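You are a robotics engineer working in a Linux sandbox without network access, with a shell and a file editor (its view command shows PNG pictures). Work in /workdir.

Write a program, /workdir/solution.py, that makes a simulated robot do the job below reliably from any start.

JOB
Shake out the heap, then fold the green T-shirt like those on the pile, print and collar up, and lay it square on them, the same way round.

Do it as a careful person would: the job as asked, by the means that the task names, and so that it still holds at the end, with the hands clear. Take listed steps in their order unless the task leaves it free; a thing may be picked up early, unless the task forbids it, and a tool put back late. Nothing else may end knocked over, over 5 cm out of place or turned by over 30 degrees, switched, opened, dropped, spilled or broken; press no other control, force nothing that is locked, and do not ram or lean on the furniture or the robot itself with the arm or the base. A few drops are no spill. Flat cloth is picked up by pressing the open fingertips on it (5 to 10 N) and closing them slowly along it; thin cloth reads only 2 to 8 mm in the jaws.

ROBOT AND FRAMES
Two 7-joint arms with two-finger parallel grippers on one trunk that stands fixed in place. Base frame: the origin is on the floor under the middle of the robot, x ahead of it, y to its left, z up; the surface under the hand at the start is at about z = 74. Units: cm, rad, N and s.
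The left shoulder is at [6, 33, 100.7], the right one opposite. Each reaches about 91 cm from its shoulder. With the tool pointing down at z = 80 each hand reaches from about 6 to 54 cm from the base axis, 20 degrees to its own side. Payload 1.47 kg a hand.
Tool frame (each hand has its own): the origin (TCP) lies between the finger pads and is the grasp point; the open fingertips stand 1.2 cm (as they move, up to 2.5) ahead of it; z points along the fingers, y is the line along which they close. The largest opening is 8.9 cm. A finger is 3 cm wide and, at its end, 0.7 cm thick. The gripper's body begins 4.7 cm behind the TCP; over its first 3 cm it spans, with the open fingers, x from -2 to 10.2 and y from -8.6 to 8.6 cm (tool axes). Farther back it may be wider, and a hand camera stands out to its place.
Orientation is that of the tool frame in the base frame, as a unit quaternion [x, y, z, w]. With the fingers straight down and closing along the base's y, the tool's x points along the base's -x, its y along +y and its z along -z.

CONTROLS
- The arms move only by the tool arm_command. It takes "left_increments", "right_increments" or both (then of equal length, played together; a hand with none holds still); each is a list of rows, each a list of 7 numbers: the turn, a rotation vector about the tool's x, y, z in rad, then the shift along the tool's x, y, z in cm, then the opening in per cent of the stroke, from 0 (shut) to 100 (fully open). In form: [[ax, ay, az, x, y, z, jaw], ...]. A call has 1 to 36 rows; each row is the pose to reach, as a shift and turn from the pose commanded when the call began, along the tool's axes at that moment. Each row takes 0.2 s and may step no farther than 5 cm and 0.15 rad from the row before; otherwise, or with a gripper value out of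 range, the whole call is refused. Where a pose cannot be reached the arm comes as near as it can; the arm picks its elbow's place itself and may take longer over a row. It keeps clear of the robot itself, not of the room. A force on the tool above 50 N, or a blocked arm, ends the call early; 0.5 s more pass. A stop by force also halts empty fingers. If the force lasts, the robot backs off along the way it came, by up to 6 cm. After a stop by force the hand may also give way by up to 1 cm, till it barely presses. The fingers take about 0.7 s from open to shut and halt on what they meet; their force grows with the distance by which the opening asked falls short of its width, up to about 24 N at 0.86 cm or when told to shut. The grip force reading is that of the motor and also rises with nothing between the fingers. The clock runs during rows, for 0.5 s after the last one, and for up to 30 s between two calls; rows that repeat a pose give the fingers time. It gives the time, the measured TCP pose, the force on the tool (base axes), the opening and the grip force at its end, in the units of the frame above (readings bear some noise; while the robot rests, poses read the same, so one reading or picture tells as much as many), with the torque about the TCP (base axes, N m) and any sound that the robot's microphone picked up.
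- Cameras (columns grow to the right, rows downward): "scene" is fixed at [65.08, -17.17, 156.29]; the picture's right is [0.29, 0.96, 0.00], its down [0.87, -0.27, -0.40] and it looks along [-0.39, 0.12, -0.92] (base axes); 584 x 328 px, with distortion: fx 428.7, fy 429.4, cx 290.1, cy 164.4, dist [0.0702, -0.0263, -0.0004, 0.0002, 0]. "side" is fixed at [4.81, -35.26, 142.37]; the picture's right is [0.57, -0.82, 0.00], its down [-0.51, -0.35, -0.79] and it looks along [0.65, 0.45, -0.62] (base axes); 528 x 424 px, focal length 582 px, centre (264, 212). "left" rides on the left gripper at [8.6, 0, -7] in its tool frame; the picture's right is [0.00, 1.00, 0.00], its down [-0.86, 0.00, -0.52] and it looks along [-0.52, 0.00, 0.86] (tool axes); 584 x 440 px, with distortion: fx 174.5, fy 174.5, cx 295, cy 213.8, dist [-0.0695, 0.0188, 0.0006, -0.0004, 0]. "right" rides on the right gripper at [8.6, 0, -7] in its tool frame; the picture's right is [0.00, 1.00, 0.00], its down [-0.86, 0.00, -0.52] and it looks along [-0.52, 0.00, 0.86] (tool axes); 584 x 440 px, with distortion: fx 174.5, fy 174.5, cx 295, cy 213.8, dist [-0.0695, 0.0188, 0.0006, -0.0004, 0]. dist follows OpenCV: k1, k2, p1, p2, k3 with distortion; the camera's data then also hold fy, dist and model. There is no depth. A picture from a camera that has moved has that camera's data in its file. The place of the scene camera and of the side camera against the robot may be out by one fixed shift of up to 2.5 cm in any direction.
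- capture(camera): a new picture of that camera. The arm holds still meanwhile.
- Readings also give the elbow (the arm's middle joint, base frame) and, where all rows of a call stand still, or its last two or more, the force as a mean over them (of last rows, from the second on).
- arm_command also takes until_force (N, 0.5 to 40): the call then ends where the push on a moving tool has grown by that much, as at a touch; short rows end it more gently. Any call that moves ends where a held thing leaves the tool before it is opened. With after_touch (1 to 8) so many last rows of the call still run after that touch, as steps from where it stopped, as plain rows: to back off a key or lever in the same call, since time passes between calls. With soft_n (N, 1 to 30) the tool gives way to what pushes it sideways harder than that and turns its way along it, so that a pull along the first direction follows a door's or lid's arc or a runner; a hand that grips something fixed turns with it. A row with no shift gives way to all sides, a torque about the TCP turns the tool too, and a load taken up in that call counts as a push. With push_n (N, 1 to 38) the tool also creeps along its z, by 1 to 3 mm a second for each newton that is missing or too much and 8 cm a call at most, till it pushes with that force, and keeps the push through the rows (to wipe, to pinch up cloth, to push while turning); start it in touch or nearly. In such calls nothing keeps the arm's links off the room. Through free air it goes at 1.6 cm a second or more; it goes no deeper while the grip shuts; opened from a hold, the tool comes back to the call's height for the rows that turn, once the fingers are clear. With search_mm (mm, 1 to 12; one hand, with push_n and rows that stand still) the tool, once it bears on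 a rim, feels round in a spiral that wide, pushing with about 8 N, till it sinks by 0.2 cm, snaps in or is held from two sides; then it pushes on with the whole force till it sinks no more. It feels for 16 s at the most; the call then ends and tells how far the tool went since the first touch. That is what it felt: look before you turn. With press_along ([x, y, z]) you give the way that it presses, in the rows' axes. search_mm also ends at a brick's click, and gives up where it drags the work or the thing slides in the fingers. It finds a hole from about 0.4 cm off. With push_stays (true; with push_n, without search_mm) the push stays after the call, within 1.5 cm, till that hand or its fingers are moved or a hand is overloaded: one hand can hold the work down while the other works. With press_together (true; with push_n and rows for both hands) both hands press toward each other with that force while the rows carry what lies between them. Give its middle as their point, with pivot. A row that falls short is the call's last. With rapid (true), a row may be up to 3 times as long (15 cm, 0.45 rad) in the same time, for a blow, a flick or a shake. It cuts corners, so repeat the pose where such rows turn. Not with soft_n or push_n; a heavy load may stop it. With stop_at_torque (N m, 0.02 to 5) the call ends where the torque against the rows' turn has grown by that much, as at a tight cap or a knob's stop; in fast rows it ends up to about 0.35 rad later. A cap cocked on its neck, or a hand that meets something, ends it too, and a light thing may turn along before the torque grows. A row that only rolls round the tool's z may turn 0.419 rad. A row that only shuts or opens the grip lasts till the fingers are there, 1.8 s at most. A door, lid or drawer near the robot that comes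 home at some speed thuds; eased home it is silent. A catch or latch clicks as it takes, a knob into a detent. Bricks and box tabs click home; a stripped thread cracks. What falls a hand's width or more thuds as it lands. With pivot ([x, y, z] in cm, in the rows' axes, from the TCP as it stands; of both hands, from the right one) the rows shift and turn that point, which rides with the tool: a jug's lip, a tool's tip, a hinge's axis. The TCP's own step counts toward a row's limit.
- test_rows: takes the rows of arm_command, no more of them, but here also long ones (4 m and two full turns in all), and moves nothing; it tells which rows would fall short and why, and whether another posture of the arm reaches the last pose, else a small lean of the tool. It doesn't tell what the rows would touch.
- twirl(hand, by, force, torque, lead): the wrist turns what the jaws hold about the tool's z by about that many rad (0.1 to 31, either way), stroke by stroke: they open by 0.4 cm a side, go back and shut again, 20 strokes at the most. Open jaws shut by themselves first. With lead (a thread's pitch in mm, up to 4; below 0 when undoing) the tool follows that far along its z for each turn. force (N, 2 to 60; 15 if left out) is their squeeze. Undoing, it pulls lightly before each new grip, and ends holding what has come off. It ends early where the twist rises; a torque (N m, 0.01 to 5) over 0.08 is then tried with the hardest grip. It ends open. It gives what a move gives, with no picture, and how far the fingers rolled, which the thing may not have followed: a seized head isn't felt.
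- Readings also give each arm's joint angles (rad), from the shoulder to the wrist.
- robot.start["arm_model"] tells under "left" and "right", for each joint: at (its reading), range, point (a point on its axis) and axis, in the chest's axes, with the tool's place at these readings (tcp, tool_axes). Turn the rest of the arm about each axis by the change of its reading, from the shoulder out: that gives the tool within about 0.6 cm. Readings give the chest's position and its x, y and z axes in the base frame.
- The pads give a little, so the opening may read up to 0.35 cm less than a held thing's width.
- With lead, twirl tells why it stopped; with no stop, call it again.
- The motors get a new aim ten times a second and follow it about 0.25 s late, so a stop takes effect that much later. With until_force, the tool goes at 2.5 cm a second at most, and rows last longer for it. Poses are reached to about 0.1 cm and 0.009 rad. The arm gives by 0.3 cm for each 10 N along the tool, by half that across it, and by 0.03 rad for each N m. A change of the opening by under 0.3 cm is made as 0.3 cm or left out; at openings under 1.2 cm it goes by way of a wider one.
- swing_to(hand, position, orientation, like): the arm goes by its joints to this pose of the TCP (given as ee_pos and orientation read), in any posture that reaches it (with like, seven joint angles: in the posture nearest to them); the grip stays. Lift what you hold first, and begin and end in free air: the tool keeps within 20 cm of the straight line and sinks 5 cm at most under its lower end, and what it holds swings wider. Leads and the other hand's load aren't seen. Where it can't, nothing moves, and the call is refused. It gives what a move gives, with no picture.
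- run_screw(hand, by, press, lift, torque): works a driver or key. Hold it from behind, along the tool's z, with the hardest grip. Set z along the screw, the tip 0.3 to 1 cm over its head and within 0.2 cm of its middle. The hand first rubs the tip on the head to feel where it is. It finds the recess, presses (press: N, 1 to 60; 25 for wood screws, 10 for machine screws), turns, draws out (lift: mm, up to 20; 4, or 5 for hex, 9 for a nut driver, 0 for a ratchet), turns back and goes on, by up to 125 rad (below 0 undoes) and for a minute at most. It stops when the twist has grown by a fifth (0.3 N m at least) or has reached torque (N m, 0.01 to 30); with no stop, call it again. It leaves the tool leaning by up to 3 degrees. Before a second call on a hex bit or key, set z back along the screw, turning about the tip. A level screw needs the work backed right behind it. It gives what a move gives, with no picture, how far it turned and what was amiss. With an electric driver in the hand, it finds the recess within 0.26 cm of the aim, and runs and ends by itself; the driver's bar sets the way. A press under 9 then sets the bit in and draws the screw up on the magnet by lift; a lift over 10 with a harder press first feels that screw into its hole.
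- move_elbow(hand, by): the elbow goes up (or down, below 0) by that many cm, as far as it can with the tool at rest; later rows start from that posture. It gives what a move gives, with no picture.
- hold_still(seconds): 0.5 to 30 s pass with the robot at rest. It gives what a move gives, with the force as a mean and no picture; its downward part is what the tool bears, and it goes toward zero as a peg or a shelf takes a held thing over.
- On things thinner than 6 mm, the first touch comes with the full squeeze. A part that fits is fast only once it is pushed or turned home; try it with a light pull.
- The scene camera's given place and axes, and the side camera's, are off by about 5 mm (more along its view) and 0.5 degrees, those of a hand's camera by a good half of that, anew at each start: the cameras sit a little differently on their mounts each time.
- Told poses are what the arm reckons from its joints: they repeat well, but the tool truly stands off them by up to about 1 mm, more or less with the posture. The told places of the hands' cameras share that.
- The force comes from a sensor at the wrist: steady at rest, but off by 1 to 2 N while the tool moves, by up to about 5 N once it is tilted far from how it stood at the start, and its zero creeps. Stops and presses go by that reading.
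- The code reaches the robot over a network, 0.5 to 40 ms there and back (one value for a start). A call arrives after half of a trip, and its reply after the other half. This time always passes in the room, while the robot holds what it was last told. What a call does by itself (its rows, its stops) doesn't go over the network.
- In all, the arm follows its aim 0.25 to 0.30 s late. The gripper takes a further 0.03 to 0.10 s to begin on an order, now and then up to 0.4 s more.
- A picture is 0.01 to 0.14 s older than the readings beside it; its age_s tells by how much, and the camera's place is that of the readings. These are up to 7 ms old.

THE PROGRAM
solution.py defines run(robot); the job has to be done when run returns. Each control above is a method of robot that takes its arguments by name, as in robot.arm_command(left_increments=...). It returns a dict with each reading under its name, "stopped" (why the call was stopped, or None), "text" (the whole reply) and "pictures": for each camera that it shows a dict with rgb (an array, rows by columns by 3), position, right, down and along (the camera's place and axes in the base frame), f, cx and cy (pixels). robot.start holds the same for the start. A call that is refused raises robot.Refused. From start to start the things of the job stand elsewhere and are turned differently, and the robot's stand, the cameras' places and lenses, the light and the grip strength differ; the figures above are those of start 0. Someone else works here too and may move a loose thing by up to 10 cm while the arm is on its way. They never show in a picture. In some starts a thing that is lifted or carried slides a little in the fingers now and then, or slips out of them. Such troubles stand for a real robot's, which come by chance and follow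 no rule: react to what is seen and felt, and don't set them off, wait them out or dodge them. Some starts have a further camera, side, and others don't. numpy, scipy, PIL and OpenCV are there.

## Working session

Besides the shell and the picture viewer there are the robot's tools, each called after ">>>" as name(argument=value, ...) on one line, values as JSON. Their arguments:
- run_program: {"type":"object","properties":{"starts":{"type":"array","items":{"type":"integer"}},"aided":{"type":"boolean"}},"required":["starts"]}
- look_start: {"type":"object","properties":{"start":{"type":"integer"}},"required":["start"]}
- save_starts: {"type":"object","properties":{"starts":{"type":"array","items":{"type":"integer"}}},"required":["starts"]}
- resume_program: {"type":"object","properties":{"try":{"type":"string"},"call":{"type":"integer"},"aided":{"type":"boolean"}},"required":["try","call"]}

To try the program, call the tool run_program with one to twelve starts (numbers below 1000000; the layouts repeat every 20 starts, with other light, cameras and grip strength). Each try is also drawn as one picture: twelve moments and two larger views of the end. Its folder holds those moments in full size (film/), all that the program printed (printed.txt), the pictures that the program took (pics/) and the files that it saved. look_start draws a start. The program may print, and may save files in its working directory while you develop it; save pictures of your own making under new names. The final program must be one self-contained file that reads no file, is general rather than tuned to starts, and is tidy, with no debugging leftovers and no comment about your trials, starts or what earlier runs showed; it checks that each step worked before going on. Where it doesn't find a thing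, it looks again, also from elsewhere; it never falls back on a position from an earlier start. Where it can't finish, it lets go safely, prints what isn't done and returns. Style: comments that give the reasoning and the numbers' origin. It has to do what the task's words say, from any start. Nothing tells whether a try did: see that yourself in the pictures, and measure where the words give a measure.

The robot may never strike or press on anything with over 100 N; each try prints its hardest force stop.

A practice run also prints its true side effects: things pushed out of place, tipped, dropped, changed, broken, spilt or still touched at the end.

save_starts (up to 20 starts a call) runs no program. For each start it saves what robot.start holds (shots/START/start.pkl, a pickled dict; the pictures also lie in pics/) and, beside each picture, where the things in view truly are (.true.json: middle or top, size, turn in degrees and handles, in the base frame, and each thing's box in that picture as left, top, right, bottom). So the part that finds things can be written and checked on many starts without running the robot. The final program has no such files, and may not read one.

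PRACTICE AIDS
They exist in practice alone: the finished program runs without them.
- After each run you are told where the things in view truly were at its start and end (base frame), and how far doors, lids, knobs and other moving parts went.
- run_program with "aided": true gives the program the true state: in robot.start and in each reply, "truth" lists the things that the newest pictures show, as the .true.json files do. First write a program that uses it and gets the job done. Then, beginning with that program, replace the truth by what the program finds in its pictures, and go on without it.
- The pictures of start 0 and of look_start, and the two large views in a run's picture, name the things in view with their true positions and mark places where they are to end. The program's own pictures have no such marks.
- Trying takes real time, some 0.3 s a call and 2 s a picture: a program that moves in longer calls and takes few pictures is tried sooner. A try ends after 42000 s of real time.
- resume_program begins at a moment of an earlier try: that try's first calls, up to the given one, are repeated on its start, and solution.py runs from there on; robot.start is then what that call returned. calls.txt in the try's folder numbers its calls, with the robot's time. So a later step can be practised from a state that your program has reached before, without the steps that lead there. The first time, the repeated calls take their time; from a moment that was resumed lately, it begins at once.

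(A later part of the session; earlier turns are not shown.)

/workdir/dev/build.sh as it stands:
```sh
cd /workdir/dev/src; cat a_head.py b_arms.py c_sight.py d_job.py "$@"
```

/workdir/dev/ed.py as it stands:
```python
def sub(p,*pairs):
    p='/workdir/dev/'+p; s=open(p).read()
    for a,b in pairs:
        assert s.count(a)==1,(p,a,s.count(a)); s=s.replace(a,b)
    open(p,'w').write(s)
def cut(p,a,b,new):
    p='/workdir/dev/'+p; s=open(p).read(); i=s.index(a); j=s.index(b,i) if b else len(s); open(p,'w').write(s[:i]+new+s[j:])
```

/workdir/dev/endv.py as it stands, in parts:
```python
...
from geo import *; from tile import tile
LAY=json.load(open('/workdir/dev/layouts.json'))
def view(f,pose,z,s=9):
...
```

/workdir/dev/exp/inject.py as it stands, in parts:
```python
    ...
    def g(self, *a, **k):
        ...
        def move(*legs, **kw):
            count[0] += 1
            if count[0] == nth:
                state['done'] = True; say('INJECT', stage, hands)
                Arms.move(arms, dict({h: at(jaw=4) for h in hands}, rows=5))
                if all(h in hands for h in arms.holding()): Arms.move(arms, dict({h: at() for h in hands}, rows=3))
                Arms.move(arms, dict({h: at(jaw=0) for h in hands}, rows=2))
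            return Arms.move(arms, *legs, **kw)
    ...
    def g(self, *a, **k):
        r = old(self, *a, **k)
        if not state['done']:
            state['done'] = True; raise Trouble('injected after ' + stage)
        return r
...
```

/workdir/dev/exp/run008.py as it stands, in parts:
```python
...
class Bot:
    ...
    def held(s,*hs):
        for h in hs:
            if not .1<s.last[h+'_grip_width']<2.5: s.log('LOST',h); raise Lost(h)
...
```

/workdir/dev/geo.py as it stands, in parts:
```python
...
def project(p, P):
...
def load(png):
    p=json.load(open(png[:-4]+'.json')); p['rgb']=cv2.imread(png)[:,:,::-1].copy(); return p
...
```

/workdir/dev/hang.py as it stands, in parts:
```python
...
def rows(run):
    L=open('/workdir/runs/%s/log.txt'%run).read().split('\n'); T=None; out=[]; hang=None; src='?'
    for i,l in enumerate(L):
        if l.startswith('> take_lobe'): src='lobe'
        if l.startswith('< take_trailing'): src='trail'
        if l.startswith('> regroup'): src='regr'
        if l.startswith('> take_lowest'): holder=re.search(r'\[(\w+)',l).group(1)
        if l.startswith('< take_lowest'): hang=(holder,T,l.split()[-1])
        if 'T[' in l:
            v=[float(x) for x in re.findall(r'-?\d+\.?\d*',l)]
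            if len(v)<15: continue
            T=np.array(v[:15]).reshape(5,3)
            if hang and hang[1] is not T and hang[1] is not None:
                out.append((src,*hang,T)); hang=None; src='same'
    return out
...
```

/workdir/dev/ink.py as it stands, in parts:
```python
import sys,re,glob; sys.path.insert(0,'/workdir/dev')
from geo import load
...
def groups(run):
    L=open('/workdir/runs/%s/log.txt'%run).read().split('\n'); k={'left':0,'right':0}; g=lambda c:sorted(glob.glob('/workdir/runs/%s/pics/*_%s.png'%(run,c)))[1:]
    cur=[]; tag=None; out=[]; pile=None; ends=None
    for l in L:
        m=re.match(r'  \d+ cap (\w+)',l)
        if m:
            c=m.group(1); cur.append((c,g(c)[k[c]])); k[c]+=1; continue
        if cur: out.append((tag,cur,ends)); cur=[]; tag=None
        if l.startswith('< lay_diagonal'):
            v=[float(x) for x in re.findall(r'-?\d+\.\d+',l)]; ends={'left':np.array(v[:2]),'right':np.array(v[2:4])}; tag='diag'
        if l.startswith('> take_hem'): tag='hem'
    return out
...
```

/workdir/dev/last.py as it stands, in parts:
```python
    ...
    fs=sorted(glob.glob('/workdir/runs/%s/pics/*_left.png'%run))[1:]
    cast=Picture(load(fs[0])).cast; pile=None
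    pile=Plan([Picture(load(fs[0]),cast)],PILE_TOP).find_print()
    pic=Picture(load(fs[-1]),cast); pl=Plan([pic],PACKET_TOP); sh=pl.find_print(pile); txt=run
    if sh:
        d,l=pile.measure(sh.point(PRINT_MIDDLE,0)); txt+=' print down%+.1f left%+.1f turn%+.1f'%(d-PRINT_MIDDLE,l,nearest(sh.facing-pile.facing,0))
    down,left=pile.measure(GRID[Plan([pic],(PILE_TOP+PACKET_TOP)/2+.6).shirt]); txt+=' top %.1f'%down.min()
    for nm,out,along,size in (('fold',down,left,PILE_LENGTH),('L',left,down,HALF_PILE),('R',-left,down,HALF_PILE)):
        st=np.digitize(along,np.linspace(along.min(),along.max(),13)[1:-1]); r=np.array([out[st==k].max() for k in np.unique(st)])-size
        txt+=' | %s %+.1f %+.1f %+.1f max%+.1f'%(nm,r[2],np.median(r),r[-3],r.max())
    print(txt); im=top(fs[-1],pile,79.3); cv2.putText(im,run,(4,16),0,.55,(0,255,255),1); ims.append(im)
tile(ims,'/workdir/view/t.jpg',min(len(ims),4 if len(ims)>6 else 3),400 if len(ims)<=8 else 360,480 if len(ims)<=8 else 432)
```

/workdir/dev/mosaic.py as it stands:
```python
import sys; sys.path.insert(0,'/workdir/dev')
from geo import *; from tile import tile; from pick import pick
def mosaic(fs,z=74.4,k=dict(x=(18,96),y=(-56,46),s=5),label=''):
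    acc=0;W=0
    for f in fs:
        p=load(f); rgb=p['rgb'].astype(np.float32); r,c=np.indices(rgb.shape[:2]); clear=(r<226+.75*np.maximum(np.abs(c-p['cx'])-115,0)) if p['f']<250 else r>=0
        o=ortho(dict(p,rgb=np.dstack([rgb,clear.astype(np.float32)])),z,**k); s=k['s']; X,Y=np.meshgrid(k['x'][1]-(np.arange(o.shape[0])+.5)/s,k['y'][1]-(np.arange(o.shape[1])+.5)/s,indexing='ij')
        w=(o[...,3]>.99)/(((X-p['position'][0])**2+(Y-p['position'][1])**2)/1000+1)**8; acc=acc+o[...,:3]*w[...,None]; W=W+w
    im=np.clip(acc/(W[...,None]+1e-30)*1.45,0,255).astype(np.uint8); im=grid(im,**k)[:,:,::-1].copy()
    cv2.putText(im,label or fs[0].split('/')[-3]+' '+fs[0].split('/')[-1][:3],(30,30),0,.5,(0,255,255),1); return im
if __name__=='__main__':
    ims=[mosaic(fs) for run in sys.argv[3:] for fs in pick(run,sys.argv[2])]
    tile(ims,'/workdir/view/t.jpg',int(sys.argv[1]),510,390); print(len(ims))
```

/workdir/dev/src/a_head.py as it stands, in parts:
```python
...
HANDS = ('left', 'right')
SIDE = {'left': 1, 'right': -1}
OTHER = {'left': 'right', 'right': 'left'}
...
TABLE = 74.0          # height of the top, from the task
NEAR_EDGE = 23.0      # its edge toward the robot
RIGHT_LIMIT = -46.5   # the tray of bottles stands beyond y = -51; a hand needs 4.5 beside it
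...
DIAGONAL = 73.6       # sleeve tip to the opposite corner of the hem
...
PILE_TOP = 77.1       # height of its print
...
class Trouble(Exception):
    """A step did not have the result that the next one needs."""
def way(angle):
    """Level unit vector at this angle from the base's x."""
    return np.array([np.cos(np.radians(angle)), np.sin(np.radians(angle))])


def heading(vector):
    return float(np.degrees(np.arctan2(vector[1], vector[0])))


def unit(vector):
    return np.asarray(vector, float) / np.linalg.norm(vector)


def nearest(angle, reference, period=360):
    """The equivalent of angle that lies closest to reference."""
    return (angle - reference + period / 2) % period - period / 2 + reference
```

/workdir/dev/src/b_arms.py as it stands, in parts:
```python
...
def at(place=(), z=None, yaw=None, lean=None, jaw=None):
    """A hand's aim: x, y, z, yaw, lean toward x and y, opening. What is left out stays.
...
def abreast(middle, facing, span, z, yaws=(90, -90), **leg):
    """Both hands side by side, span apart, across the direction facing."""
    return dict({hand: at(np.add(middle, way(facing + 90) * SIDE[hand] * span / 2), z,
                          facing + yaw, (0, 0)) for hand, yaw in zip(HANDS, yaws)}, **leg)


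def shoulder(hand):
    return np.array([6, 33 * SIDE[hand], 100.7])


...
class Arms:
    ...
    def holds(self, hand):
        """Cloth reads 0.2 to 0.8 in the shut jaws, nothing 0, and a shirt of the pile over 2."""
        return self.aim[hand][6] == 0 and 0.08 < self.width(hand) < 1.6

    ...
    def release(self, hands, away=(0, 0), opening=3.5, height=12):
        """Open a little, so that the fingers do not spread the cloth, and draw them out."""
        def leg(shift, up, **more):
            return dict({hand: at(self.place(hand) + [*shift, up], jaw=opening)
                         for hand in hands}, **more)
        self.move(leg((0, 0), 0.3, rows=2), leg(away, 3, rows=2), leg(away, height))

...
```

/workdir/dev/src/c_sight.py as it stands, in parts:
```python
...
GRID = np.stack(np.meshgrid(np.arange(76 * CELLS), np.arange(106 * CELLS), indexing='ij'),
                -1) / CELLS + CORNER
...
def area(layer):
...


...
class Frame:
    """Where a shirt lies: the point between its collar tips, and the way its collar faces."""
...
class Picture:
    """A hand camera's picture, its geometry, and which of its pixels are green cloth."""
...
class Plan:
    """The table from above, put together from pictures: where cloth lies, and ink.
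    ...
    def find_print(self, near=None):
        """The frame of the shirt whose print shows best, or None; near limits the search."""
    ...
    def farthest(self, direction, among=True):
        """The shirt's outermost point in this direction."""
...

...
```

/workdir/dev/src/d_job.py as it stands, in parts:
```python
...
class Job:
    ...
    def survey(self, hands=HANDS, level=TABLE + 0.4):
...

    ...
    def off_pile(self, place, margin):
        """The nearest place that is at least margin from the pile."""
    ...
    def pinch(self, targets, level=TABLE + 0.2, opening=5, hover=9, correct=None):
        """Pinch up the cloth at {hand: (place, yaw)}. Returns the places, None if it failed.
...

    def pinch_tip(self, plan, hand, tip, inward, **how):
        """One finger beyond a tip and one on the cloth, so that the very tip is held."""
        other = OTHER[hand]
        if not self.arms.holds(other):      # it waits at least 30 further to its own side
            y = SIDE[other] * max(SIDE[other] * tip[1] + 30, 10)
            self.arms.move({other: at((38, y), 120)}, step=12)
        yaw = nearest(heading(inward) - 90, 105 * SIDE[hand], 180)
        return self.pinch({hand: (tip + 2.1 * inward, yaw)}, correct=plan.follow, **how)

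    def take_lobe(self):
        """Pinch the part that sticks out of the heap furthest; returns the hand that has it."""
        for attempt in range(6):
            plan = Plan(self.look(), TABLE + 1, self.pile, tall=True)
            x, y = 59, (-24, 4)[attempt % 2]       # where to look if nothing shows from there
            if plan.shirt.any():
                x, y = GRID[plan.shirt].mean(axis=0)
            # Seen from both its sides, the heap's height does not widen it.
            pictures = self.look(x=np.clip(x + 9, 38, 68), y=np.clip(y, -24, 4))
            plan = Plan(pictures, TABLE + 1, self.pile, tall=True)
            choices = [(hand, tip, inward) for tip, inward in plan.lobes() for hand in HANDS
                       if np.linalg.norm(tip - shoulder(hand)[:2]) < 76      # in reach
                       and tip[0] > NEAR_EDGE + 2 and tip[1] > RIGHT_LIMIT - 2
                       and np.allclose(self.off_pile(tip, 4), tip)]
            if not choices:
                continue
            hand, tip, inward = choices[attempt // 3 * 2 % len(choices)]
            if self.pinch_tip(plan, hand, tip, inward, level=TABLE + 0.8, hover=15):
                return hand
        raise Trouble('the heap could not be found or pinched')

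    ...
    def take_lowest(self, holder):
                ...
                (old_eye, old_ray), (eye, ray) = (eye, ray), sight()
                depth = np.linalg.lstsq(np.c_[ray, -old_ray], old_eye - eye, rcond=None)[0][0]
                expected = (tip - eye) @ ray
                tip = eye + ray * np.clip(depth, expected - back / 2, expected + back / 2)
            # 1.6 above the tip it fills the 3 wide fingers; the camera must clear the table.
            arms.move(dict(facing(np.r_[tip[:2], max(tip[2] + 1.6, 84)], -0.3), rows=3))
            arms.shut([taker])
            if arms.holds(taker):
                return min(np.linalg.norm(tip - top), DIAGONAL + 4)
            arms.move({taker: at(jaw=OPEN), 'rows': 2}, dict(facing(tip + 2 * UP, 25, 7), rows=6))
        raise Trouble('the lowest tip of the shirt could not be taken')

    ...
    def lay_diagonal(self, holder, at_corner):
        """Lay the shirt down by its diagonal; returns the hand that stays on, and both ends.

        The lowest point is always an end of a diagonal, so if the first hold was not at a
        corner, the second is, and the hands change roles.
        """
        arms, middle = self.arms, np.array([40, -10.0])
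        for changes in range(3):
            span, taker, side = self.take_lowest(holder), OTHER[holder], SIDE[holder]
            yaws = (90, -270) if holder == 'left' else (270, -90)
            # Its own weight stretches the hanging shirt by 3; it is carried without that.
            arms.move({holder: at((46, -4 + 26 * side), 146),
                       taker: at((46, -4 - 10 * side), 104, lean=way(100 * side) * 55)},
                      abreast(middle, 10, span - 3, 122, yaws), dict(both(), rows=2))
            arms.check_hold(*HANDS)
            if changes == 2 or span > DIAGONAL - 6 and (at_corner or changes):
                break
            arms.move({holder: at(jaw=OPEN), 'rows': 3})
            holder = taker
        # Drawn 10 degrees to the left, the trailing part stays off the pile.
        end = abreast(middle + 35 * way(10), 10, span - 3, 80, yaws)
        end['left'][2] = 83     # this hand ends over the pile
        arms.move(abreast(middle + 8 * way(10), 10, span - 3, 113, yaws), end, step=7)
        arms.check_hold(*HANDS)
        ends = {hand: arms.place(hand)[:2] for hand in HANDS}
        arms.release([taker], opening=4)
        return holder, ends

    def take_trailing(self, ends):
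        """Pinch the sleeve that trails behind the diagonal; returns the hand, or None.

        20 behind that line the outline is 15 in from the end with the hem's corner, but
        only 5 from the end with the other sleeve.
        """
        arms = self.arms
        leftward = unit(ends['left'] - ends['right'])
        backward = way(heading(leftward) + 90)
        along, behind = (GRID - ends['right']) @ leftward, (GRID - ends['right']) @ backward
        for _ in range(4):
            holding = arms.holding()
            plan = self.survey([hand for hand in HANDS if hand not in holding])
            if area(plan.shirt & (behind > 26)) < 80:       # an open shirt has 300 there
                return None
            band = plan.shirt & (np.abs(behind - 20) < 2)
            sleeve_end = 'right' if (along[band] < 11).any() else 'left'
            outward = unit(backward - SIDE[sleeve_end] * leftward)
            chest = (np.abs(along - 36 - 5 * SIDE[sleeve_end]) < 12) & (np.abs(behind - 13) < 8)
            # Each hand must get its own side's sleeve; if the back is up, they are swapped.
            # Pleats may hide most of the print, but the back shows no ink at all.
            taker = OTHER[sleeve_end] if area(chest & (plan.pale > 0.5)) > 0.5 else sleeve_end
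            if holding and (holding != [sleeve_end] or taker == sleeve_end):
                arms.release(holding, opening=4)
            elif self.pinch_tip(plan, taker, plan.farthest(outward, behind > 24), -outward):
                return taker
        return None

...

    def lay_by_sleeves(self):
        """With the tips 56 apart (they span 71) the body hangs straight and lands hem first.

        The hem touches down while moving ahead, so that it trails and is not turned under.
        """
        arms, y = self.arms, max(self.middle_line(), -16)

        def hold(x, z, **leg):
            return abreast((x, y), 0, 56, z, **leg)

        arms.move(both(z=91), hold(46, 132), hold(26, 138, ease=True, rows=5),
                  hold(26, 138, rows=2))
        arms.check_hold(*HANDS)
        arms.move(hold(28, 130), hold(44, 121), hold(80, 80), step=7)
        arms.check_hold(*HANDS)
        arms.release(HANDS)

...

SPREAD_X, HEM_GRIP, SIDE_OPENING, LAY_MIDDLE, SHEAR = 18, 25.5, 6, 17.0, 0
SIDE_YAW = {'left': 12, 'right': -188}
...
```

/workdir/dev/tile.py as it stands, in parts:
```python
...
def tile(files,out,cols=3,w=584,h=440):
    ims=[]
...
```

View /workdir/view/t.jpg

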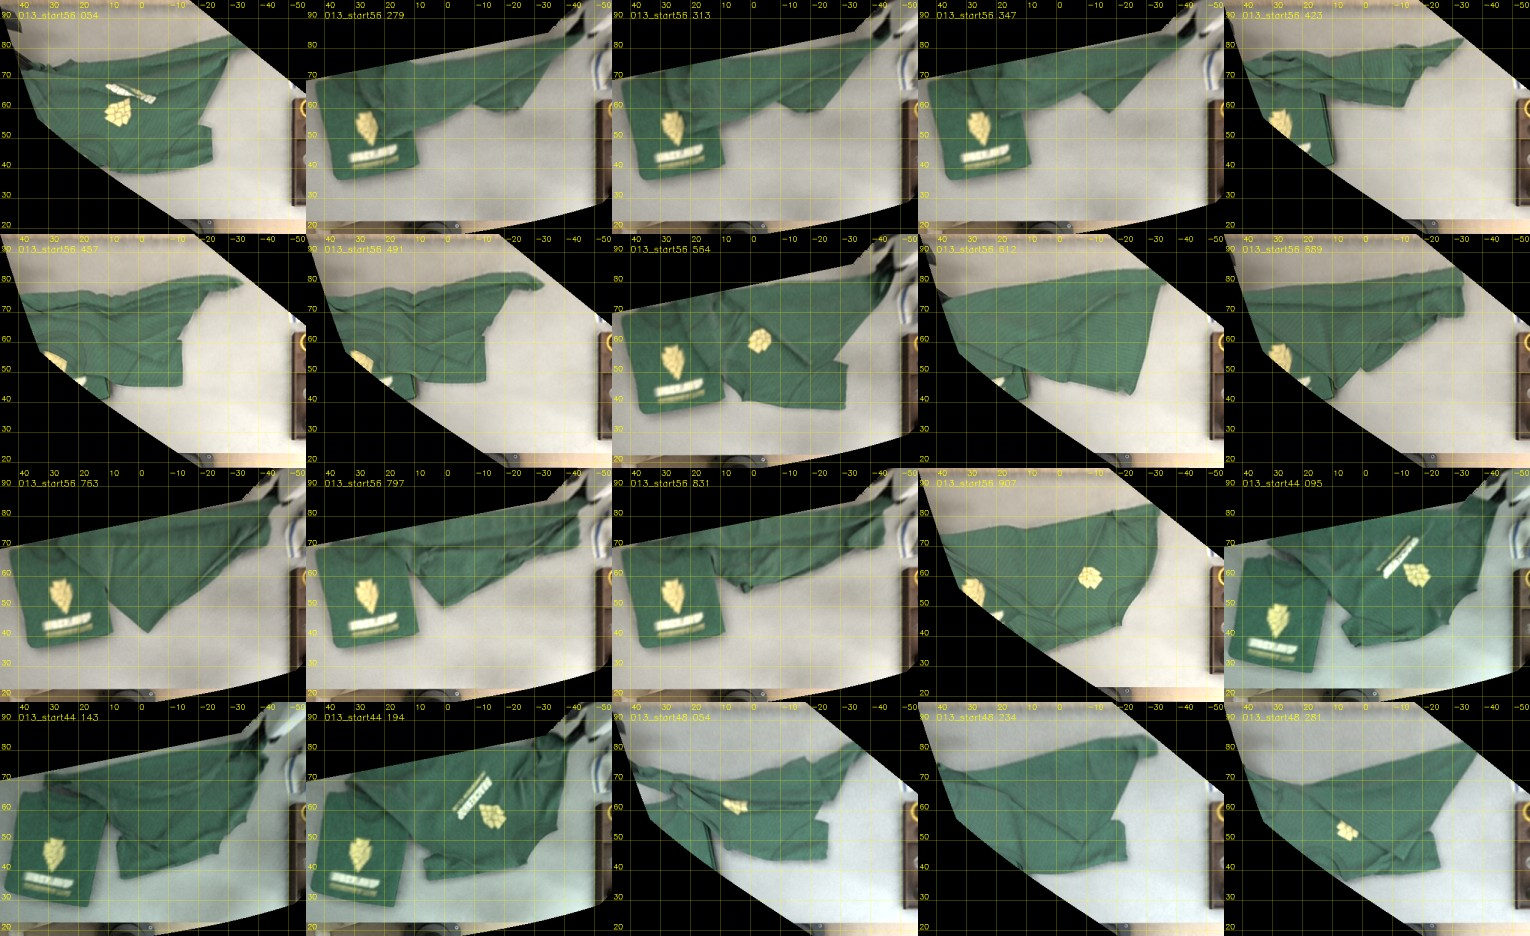

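```bash
cd /workdir/dev; cat > lays.py <<'EOF'
# collect all diagonal lays with truth -> /tmp/lays.pkl
import sys,re,glob,pickle; sys.path.insert(0,'/workdir/dev')
from ink import *
import os
out=pickle.load(open('/tmp/lays.pkl','rb')) if os.path.exists('/tmp/lays.pkl') else {}
for run in sys.argv[1:]:
    G=groups(run); casts={c:Picture(load(f)).cast for c,f in G[0][1]}
    pile=Plan([Picture(load(G[0][1][0][1]))],PILE_TOP).find_print()
    L=open('/workdir/runs/%s/log.txt'%run).read().split('\n'); Ts=[]; T=None
    for l in L:
        if 'T[' in l:
            v=[float(x) for x in re.findall(r'-?\d+\.?\d*',l)]
            if len(v)>=15: T=np.array(v[:15]).reshape(5,3)
        if l.startswith('< lay_diagonal'): Ts.append(T)
    for (tag,fs,ends),T in zip([g for g in G if g[0]=='diag'],Ts):
        plan=Plan([Picture(load(f),casts.get(c)) for c,f in fs],TABLE+.4,pile)
        out[run[4:].replace('start','')+'_'+fs[0][1].split('/')[-1][:3]]=dict(shirt=plan.shirt,seen=plan.seen,ink=plan.pale>.5,ends=ends,T=T,cam=fs[0][0],pile=(*pile.origin,pile.facing),fs=fs)
pickle.dump(out,open('/tmp/lays.pkl','wb')); print(len(out))
EOF
python3 lays.py $(cd ../runs; ls -d 01[0-3]*); cat > lays2.py <<'EOF'
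import sys,pickle; sys.path.insert(0,'/workdir/dev')
from ink import *
D=pickle.load(open('/tmp/lays.pkl','rb')); R=[]
for k,d in D.items():
    e,T=d['ends'],d['T']; lw=unit(e['left']-e['right']); bw=way(heading(lw)+90); al,be=(GRID-e['right'])@lw,(GRID-e['right'])@bw
    ir=int(np.argmin(np.linalg.norm(T[:4,:2]-e['right'],axis=1))); se='R' if ir>=2 else 'L'
    sb=max((T[2:4,:2]-e['right'])@bw); nb=(T[4,:2]-e['right'])@bw
    prof=[al[d['shirt']&(np.abs(be-b)<1)].min() if (d['shirt']&(np.abs(be-b)<1)).any() else 99 for b in (6,10,14,18,22,26,30,34)]
    ink=d['ink']&(al>15)&(al<58)&(np.abs(be-14)<10)&d['seen']&ndimage.binary_closing(d['shirt'],iterations=8)
    R.append((area(d['shirt']&(be>26))<80,se,'%-7s %s %s sleeve%3.0f neck%3.0f a26%4.0f a30%4.0f'%(k,d['cam'][0],se,sb,nb,area(d['shirt']&(be>26)),area(d['shirt']&(be>30)))+' e'+' '.join('%2.0f'%p for p in prof)+' ink%3.0f %s'%(area(ink),'%.0f'%al[ink].mean() if ink.any() else '')))
for r in sorted(R):
    if not r[0] or len(sys.argv)>1: print(r[2])
EOF
python3 lays2.py
```

```text
67
0_053   r L sleeve 34 neck 28 a26 306 a30 172 e11 15 18 21 24 21 21 22 ink 29 43
13_053  r L sleeve 35 neck 27 a26 315 a30 174 e11 13 16 20 21 19 20 20 ink  1 40
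15_053  r L sleeve 34 neck 27 a26 316 a30 171 e10 14 17 20 24 21 22 23 ink 72 47
16_053  r L sleeve 35 neck 28 a26 298 a30 168 e12 15 18 21 20 19 19 20 ink 24 41
17_077  l L sleeve 35 neck 25 a26 272 a30 125 e 5 10 14 19 22 19 20 21 ink 68 42
17_198  r L sleeve 37 neck 30 a26 384 a30 233 e 8 11 14 19 22 21 21 22 ink 52 47
19_053  r L sleeve 31 neck 19 a26 133 a30  29 e 3  9 12 19 16 17 18 21 ink 19 45
1_053   r L sleeve 34 neck 26 a26 274 a30 130 e13 17 20 23 21 21 21 22 ink 66 47
25_078  r L sleeve 34 neck 29 a26 338 a30 192 e 8 10 13 17 20 19 19 20 ink 59 44
26_061  r L sleeve 38 neck 27 a26 343 a30 223 e 7 10 14 18 22 26 24 25 ink 35 45
28_059  r L sleeve 33 neck 19 a26 213 a30  87 e10 13 16 19 18 17 18 19 ink  2 45
29_060  r L sleeve 36 neck 28 a26 367 a30 227 e 9 13 16 20 23 22 22 23 ink  0 49
2_077   l L sleeve 35 neck 23 a26 271 a30 128 e-0  4  8 12 11 11 11 12 ink 62 35
30_060  r L sleeve 34 neck 26 a26 302 a30 154 e11 15 18 20 18 19 19 20 ink 68 45
33_085  l L sleeve 35 neck 24 a26 320 a30 175 e-2  3  7 12 17 14 15 16 ink 71 38
3_053   r L sleeve 35 neck 27 a26 337 a30 184 e-1  3  7 15 18 16 16 17 ink 40 43
41_053  r L sleeve 35 neck 25 a26 276 a30 134 e12 15 18 21 19 19 19 20 ink 67 45
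43_426  l L sleeve 33 neck 25 a26 288 a30 139 e 2  7 13 18 21 18 19 20 ink 15 47
43_631  r L sleeve 41 neck 33 a26 371 a30 244 e 5  9 12 15 18 22 26 24 ink  0 48
43_794  r L sleeve 34 neck 29 a26 360 a30 202 e 8 12 15 18 21 19 19 20 ink 65 45
47_358  r L sleeve 33 neck 17 a26 100 a30  24 e17 21 28 29 29 30 31 33 ink  2 45
47_405  r L sleeve 33 neck 31 a26 402 a30 249 e 5  8 11 15 18 22 20 20 ink  0 
47_452  r L sleeve 30 neck 28 a26 222 a30  68 e 8 12 16 19 16 16 16 99 ink 28 44
48_054  r L sleeve 32 neck 17 a26 160 a30  54 e 6  9 12 18 16 17 18 19 ink 17 46
48_234  r L sleeve 33 neck 28 a26 260 a30 132 e16 19 22 25 22 22 23 23 ink  0 
48_281  r L sleeve 35 neck 32 a26 345 a30 212 e 5  9 12 16 19 20 20 20 ink 22 49
4_053   r L sleeve 34 neck 27 a26 316 a30 171 e12 15 18 21 21 20 20 21 ink 32 43
56_054  r L sleeve 34 neck 29 a26 300 a30 173 e10 12 16 18 21 18 18 19 ink  9 41
56_564  l L sleeve 41 neck 26 a26 405 a30 253 e-4  0  6 10 14 13 14 14 ink 38 40
56_612  r L sleeve 27 neck  4 a26 132 a30  41 e 5  7  9 10 12 13 16 18 ink  0 
7_053   r L sleeve 31 neck 23 a26 176 a30  43 e 7 11 14 18 15 15 16 99 ink 40 41
17_151  r R sleeve 37 neck 26 a26 356 a30 203 e 6  7  9  9 11 16 20 22 ink 69 33
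2_142   l R sleeve 36 neck 30 a26 430 a30 263 e-1  1  1  3  6  8 14 18 ink 80 27
33_132  l R sleeve 36 neck 32 a26 436 a30 266 e 0  2  3  4  6  7 11 17 ink 80 27
43_584  r R sleeve 35 neck 26 a26 333 a30 180 e 4  5  7  8 10 15 19 25 ink 75 32
44_095  l R sleeve 34 neck 28 a26 374 a30 222 e-1  1  2  4  6  9 15 18 ink 78 28
44_143  l R sleeve 34 neck 27 a26 282 a30 140 e-6 -3 -2  1  3  9 14 22 ink  0 
44_194  l R sleeve 29 neck 30 a26 383 a30 224 e-0  1  2  4  6  7 13 17 ink 91 29
47_591  l R sleeve 29 neck 19 a26 116 a30  14 e 2  4  5  8 13 16 25 99 ink  0 
47_638  l R sleeve 33 neck 29 a26 367 a30 212 e-1  1  2  5  7  9 16 19 ink  0 
47_689  l R sleeve 33 neck 28 a26 313 a30 163 e-4 -2 -0  2  5 10 14 17 ink 25 23
56_907  r R sleeve 36 neck 27 a26 293 a30 168 e 8  9 10 12 15 19 23 25 ink 36 33
```

```bash
cd /workdir/dev; python3 - <<'EOF'
s=open('last.py').read()
s=s.replace("""    cast=Picture(load(fs[0])).cast; pile=None
    pile=Plan([Picture(load(fs[0]),cast)],PILE_TOP).find_print()
""","""    cast=Picture(load(fs[0])).cast; pile=None
    pile=Plan([Picture(load(fs[0]),cast)],PILE_TOP).find_print()
    import os
    if os.path.exists('/workdir/runs/%s/log.txt'%run):
        k=0; stage=''; lastk=None
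        for l in open('/workdir/runs/%s/log.txt'%run):
            if l.startswith('> '): stage=l.split()[1]
            if l.startswith('< find_print F') and stage=='lay_on_pile': pile=Frame(*[float(x) for x in re.findall(r'-?[\\d.]+',l)[:3]])
            if re.match(r'  \\d+ cap left',l):
                k+=1
                if stage=='check_packet': lastk=k; lastpile=pile
        if lastk is None: continue
        fs=fs[:lastk]; pile=lastpile
""")
open('last.py','w').write(s)
EOF
python3 last.py 013_start{48,47,56,43,44}; grep -h "T\[" ../runs/013_start{48,47,43,44}/log.txt | grep -E " 0\.(29|30|28) 8[0-3]" | awk '{print $NF}' | uniq | tr '\n' ' '
```

```text
013_start48 print down-0.8 left+0.6 turn+3.1 top -0.3 | fold -0.0 +0.1 +1.0 max+1.3 | L -0.1 +0.1 +0.4 max+0.5 | R -1.0 -0.7 -0.4 max-0.4
013_start47 print down-2.4 left-0.3 turn+0.2 top -1.2 | fold -1.1 -1.3 -1.6 max-1.0 | L +0.6 +0.7 +0.7 max+1.1 | R +0.4 -0.1 -0.1 max+0.4
013_start56 print down-1.7 left-0.4 turn+0.8 top -1.2 | fold -0.5 -0.5 -0.3 max-0.2 | L +0.1 -0.1 -0.1 max+0.2 | R +0.4 +0.4 +0.4 max+0.6
013_start43 print down-2.4 left+0.1 turn-3.0 top -1.3 | fold -1.0 -1.5 -1.7 max-1.0 | L +0.8 +0.8 +0.8 max+0.9 | R +1.0 +0.3 -0.1 max+1.4
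013_start44 print down-2.1 left+0.2 turn-1.6 top -0.9 | fold -0.3 -1.1 -1.0 max-0.3 | L +0.1 +0.1 -0.7 max+0.3 | R +0.5 -0.3 -0.4 max+0.5
82.1] 82.0] 80.8] 80.9] 80.8] 80.9] 82.9] 82.2] 83.4] 83.3] 82.9] 83.1] 83.2] 82.5] 82.0] 83.2] 83.0] 82.6] 82.7] 82.5] 82.4] 82.2] 82.3] 82.2] 82.3] 
```

View /workdir/view/t.jpg

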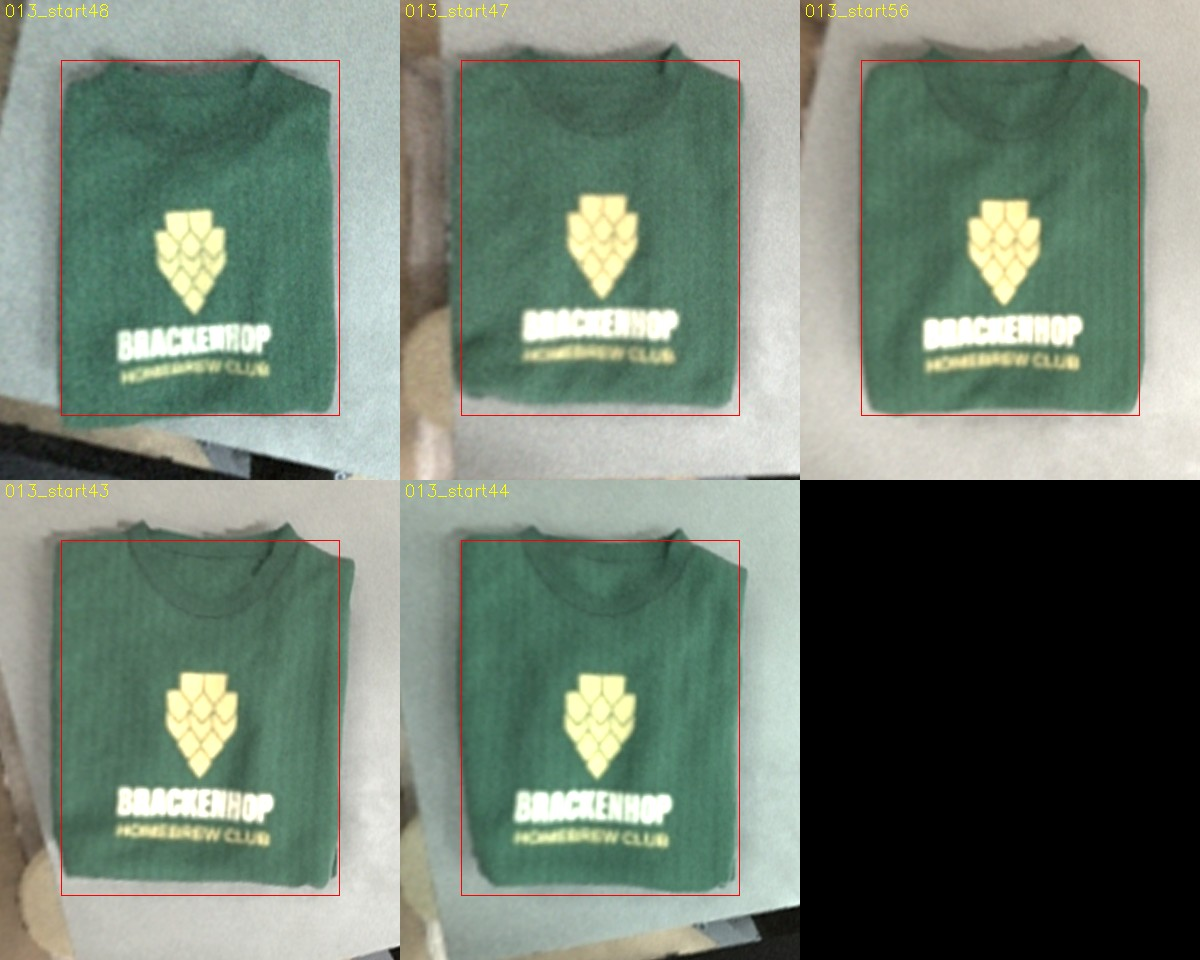

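```bash
cd /workdir/dev; for r in 48 47 43 44; do tail -2 ../runs/013_start$r/log.txt | head -1 | awk '{print $(NF-1),$NF}'; done; cp -r src old/src_013; python3 - <<'EOF'
from ed import sub,cut
cut('src/d_job.py','    def pinch_tip(self','    def take_lobe(self','''    def pinch_tip(self, plan, hand, tip, inward, **how):
        """One finger beyond a tip and one on the cloth, so that the very tip is held.

        It is always the same finger that is on the cloth: the one that is lowest when the
        arm reaches up, so that the shirt hangs straight down from it and does not twist.
        """
        other = OTHER[hand]
        if not self.arms.holds(other):      # it waits at least 30 further to its own side
            y = SIDE[other] * max(SIDE[other] * tip[1] + 30, 10)
            self.arms.move({other: at((38, y), 120)}, step=12)
        # The wrist turns 150 either way from the middle of its range.
        middle = heading(tip - shoulder(hand)[:2]) + 180 * SIDE[hand]
        yaw = np.clip(nearest(heading(inward) - 90 * SIDE[hand], middle),
                      middle - 150, middle + 150)
        return self.pinch({hand: (tip + 2.1 * inward, yaw)}, correct=plan.follow, **how)

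''')
sub('src/d_job.py',
('''tip[0] > NEAR_EDGE + 2 and tip[1] > RIGHT_LIMIT - 2
                       and np.allclose(self.off_pile(tip, 4), tip)]''','''tip[0] > NEAR_EDGE + 2 and tip[1] > RIGHT_LIMIT + 6
                       and np.allclose(self.off_pile(tip, 2), tip)]'''),
('''            # Its own weight stretches the hanging shirt by 3; it is carried without that.
''','''            # Its own weight stretches the hanging shirt by 3; it is carried without that.
            apart = min(span - 3, DIAGONAL - 1.5)
'''),
('abreast(middle, 10, span - 3, 122, yaws)','abreast(middle, 10, apart, 122, yaws)'),
('10, span - 3, 80, yaws)','10, apart, 80, yaws)'),
('10, span - 3, 113, yaws)','10, apart, 113, yaws)'),
('return min(np.linalg.norm(tip - top), DIAGONAL + 4)','return np.linalg.norm(tip - top)'),
('= 18, 25.5, 6, 17.0, 0','= 18, 25.5, 6, 17.4, 1.5'))
cut('src/d_job.py','    def take_trailing(self','    def lay_by_sleeves','''    def read_diagonal(self, plan, ends):
        """What trails behind the laid diagonal: its tip and the way that points, the hand
        that should take it, and the hand that may stay on meanwhile, if any."""
        leftward = unit(ends['left'] - ends['right'])
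        backward = way(heading(leftward) + 90)
        along, behind = (GRID - ends['right']) @ leftward, (GRID - ends['right']) @ backward
        if area(plan.shirt & (behind > 26)) < 80:       # an open shirt has 300 there
            # It is wound round this diagonal, and unwinds only when hung by another tip.
            tip = plan.farthest(backward)
            return tip, backward, 'left' if tip[1] > -10 else 'right', None
        # From a corner of the hem the outline runs hollow, by way of the armpit; from a
        # sleeve it bulges over the shoulder. Either way it is 3 or more off its chord.
        depths = [6, 20, behind[plan.shirt].max() - 2]
        start, bend, end = (plan.farthest(-leftward, np.abs(behind - depth) < 1) @ leftward
                            for depth in depths)
        sleeve_end = 'left' if bend > np.interp(20, depths[::2], [start, end]) else 'right'
        outward = unit(backward - SIDE[sleeve_end] * leftward)
        tip = plan.farthest(outward, behind > 24)
        # Pleats may hide most of the print, but the back shows no ink at all.
        chest = (np.abs(along - 36 - 5 * SIDE[sleeve_end]) < 12) & (np.abs(behind - 14) < 9)
        if area(chest & (plan.pale > 0.5)) > 0.5:
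            return tip, outward, OTHER[sleeve_end], sleeve_end
        # With the back up, each sleeve lies at the hand that must not have it.
        return tip, outward, sleeve_end, None

    def take_trailing(self, ends):
        """Pinch what trails behind the diagonal; returns the hand that has it."""
        arms = self.arms
        for _ in range(4):
            holding = arms.holding()
            plan = self.survey([hand for hand in HANDS if hand not in holding])
            tip, outward, taker, keeper = self.read_diagonal(plan, ends)
            if holding and holding != [keeper]:
                arms.release(holding, opening=4)
            elif self.pinch_tip(plan, taker, tip, -outward):
                return taker
        raise Trouble('the trailing tip of the shirt could not be pinched')

    def take_sleeves(self, holder, at_corner):
        """From one hand's hold, get a sleeve tip into each hand, the print facing ahead."""
        for _ in range(4):
            holder = self.take_trailing(self.lay_diagonal(holder, at_corner))
            if self.arms.holds(OTHER[holder]):
                return
            at_corner = True
        raise Trouble('the sleeves were not found')

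''')
sub('src/d_job.py',('        return holder, ends\n','        return ends\n'),
('Lay the shirt down by its diagonal; returns the hand that stays on, and both ends.','Lay the shirt down by its diagonal and let go of one end; returns both ends.'))
EOF
cat > lays3.py <<'EOF'
import sys,pickle; sys.path.insert(0,'/workdir/dev')
from ink import *
D=pickle.load(open('/tmp/lays.pkl','rb')); j=Job.__new__(Job)
for k,d in D.items():
    p=Plan.__new__(Plan); p.shirt=d['shirt']; p.pale=d['ink']*1.; e,T=d['ends'],d['T']
    ir=int(np.argmin(np.linalg.norm(T[:4,:2]-e['right'],axis=1))); se='R' if ir>=2 else 'L'
    try: tip,out,taker,keeper=j.read_diagonal(p,e)
    except Trouble as t: print(k,t); continue
    i=int(np.argmin(np.linalg.norm(T[:4,:2]-tip,axis=1))); name=['hR','hL','sL','sR'][i]; bundle=abs(nearest(heading(out),190)-190)<5
    ok=(not bundle) and name==('sL' if taker=='left' else 'sR') and np.linalg.norm(T[i,:2]-tip)<6
    if not ok: print(k,se,'bundle' if bundle else 'OPEN',name,'%.0f'%np.linalg.norm(T[i,:2]-tip),tip.round(),taker,keeper)
EOF
python3 lays3.py
```

```text
0.29 80.9]
0.30 83.2]
0.30 82.7]
0.29 82.3]
8_053 L bundle hL 1 [ 48. -13.] right None
43_053 L bundle sR 10 [ 57. -22.] right None
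43_088 L bundle hL 1 [ 47. -14.] right None
43_123 L bundle hL 1 [ 50. -15.] right None
43_265 L bundle sR 0 [46. -8.] left None
43_299 L bundle sR 1 [44. -8.] left None
43_334 L bundle sR 0 [ 48. -10.] left None
43_473 R bundle hR 1 [52. -5.] left None
43_508 R bundle hR 6 [53. -9.] left None
44_194 R OPEN sL 7 [37.  5.] left right
47_053 L bundle sR 6 [ 60. -24.] right None
47_087 L bundle hL 1 [ 53. -17.] right None
47_122 L bundle hL 1 [ 47. -14.] right None
47_214 L bundle hL 0 [ 55. -20.] right None
47_248 L bundle sR 2 [ 48. -16.] right None
47_282 L bundle sR 2 [ 47. -18.] right None
47_358 L OPEN sR 2 [ 43. -14.] left None
47_591 R OPEN sL 3 [42.  2.] right None
56_279 L bundle sR 6 [54.  7.] left None
56_313 L bundle hL 1 [ 59. -20.] right None
56_347 L bundle hL 0 [ 59. -18.] right None
56_423 L bundle hL 7 [ 61. -12.] right None
56_457 L bundle sR 1 [ 45. -13.] right None
56_491 L bundle sR 1 [ 47. -11.] right None
56_612 L OPEN sL 5 [48.  3.] right None
56_689 R bundle hR 1 [45.  6.] left None
56_763 R bundle hR 5 [41. -3.] left None
56_797 R bundle hR 1 [50. -1.] left None
56_831 R bundle hR 1 [55.  1.] left None
```

```bash
cd /workdir; python3 - <<'EOF'
import glob,cv2,sys,numpy as np
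sys.path.insert(0,'dev'); from tile import tile; from geo import *
ims=[]
for r in (48,47,43,44):
    c=json.load(open('dev/layouts.json'))[str(r%20)]
    for cam in ('scene','side'):
        fs=sorted(glob.glob('runs/013_start%d/pics/*_%s.png'%(r,cam)))
        if not fs: continue
        p=load(fs[-1]); u,v=project(p,[c[0],c[1],79]).astype(int); w=110 if cam=='scene' else 150
        im=cv2.copyMakeBorder(p['rgb'],200,200,200,200,0)[v+200-w:v+200+w,u+200-w:u+200+w].astype(float); im=(255*np.clip(im/np.percentile(im,85)*.9,0,1)**.8).astype(np.uint8)[:,:,::-1].copy()
        im=cv2.resize(im,(440,440),interpolation=cv2.INTER_CUBIC); cv2.putText(im,'%d %s'%(r,cam),(4,16),0,.6,(0,0,255),1); ims.append(im)
tile(ims,'view/t.jpg',4,380,380); print(len(ims))
EOF
grep -A28 "> pat_flat" runs/013_start47/log.txt | grep " go " | cut -c1-90; grep -B3 "> check_packet" runs/013_start56/log.txt | head -3 | cut -c1-60; awk '/> pat_flat/{exit} /T\[/{l=$NF} END{print l}' runs/013_start56/log.txt
```

```text
8
  784 go 8 t549.0 dt2.2 real47 l[36.2 21.4 80.7] F[0 1 2] w7.05 q[-1.5 0.61 1.8 2.7 -0.88 
  787 go 1 t549.7 dt0.7 real34 l[36.3 21.3 85.6] F[0 1 0] w7.05 q[-1.6 0.73 2.0 2.7 -0.80 
  790 go 6 t551.5 dt1.8 real50 l[56.3 20.7 80.8] F[0 1 4] w7.07 q[-0.76 0.76 1.13 2.0 -0.8
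  793 go 1 t552.4 dt0.9 real43 l[56.0 20.7 85.5] F[0 0 0] w7.05 q[-0.82 0.68 1.22 2.0 -0.7
  796 go 7 t554.4 dt2.0 real54 l[56.9 41.7 80.8] F[0 2 3] w7.05 q[-1.18 0.76 1.14 2.0 -0.8
  799 go 1 t555.1 dt0.7 real37 l[56.9 41.7 85.7] F[0 1 1] w7.05 q[-1.25 0.71 1.25 2.0 -0.7
  802 go 6 t557.0 dt1.9 real68 l[37.0 42.3 80.8] F[0 0 4] w7.07 q[-2.1 0.72 1.8 2.7 -0.97 
  805 go 1 t557.8 dt0.8 real35 l[36.9 42.3 85.6] F[0 1 0] w7.05 q[-2.2 0.80 2.0 2.6 -0.87 
  808 go 5 t559.4 dt1.6 real52 l[36.6 33.9 80.8] F[0 1 1] w7.05 q[-2.0 0.60 1.9 2.8 -0.85 
  811 go 1 t560.3 dt0.9 real35 l[36.7 33.9 85.7] F[0 0 0] w7.05 q[-2.1 0.75 2.1 2.7 -0.79 
  814 go 4 t562.5 dt2.2 real18 l[50.0 34.9 117.9] F[0 1 0] w8.89 q[-1.6 0.30 1.9 1.48 -0.2
      T[[[66.4 28.7 78.1] [65.6 21.0 79.2] [59.5 30.9 79.6] 
  175 go 1 t142.6 dt0.8 real26 l[41.7 23.9 85.7] F[0 0 1] w6
      T[[[66.4 28.7 78.1] [65.6 21.0 79.2] [59.5 30.9 79.6] 
82.2]<stdin>:10: RuntimeWarning: divide by zero encountered in divide
<stdin>:10: RuntimeWarning: invalid value encountered in divide
<stdin>:10: RuntimeWarning: invalid value encountered in cast
```

View /workdir/view/t.jpg

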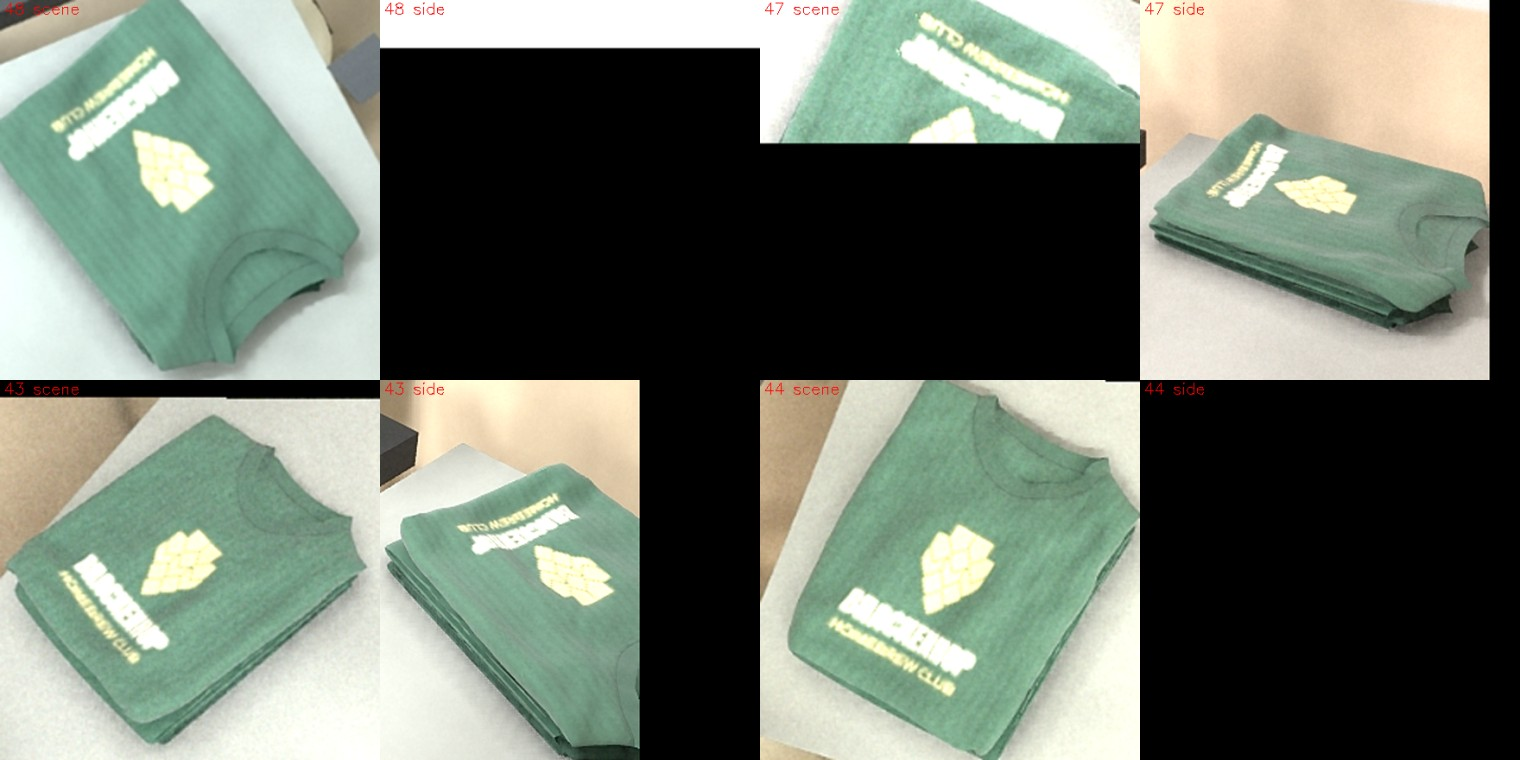

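```bash
cd /workdir; python3 - <<'EOF'
import glob,cv2,sys,numpy as np,re
sys.path.insert(0,'dev'); from tile import tile; from geo import *
ims=[]
for r,cam,z in ((47,'side',83.2),(43,'side',82.7),(43,'scene',82.7),(44,'scene',82.3)):
    L=open('runs/013_start%d/log.txt'%r).read(); L=L[L.rindex('> lay_on_pile'):]; x,y,a=[float(v) for v in re.search(r'find_print F\((\S+) (\S+) (\S+)\)',L).groups()]
    e=np.array([np.cos(np.radians(a)),np.sin(np.radians(a))]); n=np.array([-e[1],e[0]]); P=lambda d,l,z:[*(np.array([x,y])-d*e+l*n),z]
    p=load(sorted(glob.glob('runs/013_start%d/pics/*_%s.png'%(r,cam)))[-1]); u,v=project(p,P(31,10,81)).astype(int); w=60; k=6
    im=cv2.copyMakeBorder(p['rgb'],200,200,200,200,0)[v+200-w:v+200+w,u+200-w:u+200+w].astype(float); im=(255*np.clip(im/np.percentile(im,85)*.9,0,1)**.9).astype(np.uint8)[:,:,::-1].copy()
    im=cv2.resize(im,None,fx=k,fy=k,interpolation=cv2.INTER_CUBIC)
    for d in (28,31,34):
        for l in (8,11,14):
            q=((project(p,P(d,l,z))-[u-w,v-w]+.5)*k).astype(int); cv2.circle(im,tuple(q),2,(0,0,255),-1); cv2.putText(im,'%d,%d'%(d,l),tuple(q+[3,-3]),0,.4,(255,0,0),1)
    cv2.putText(im,'%d %s'%(r,cam),(4,16),0,.6,(0,0,255),1); ims.append(im)
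tile(ims[:2],'view/t.jpg',2,720,720)
EOF
```

```text
(no output)
```

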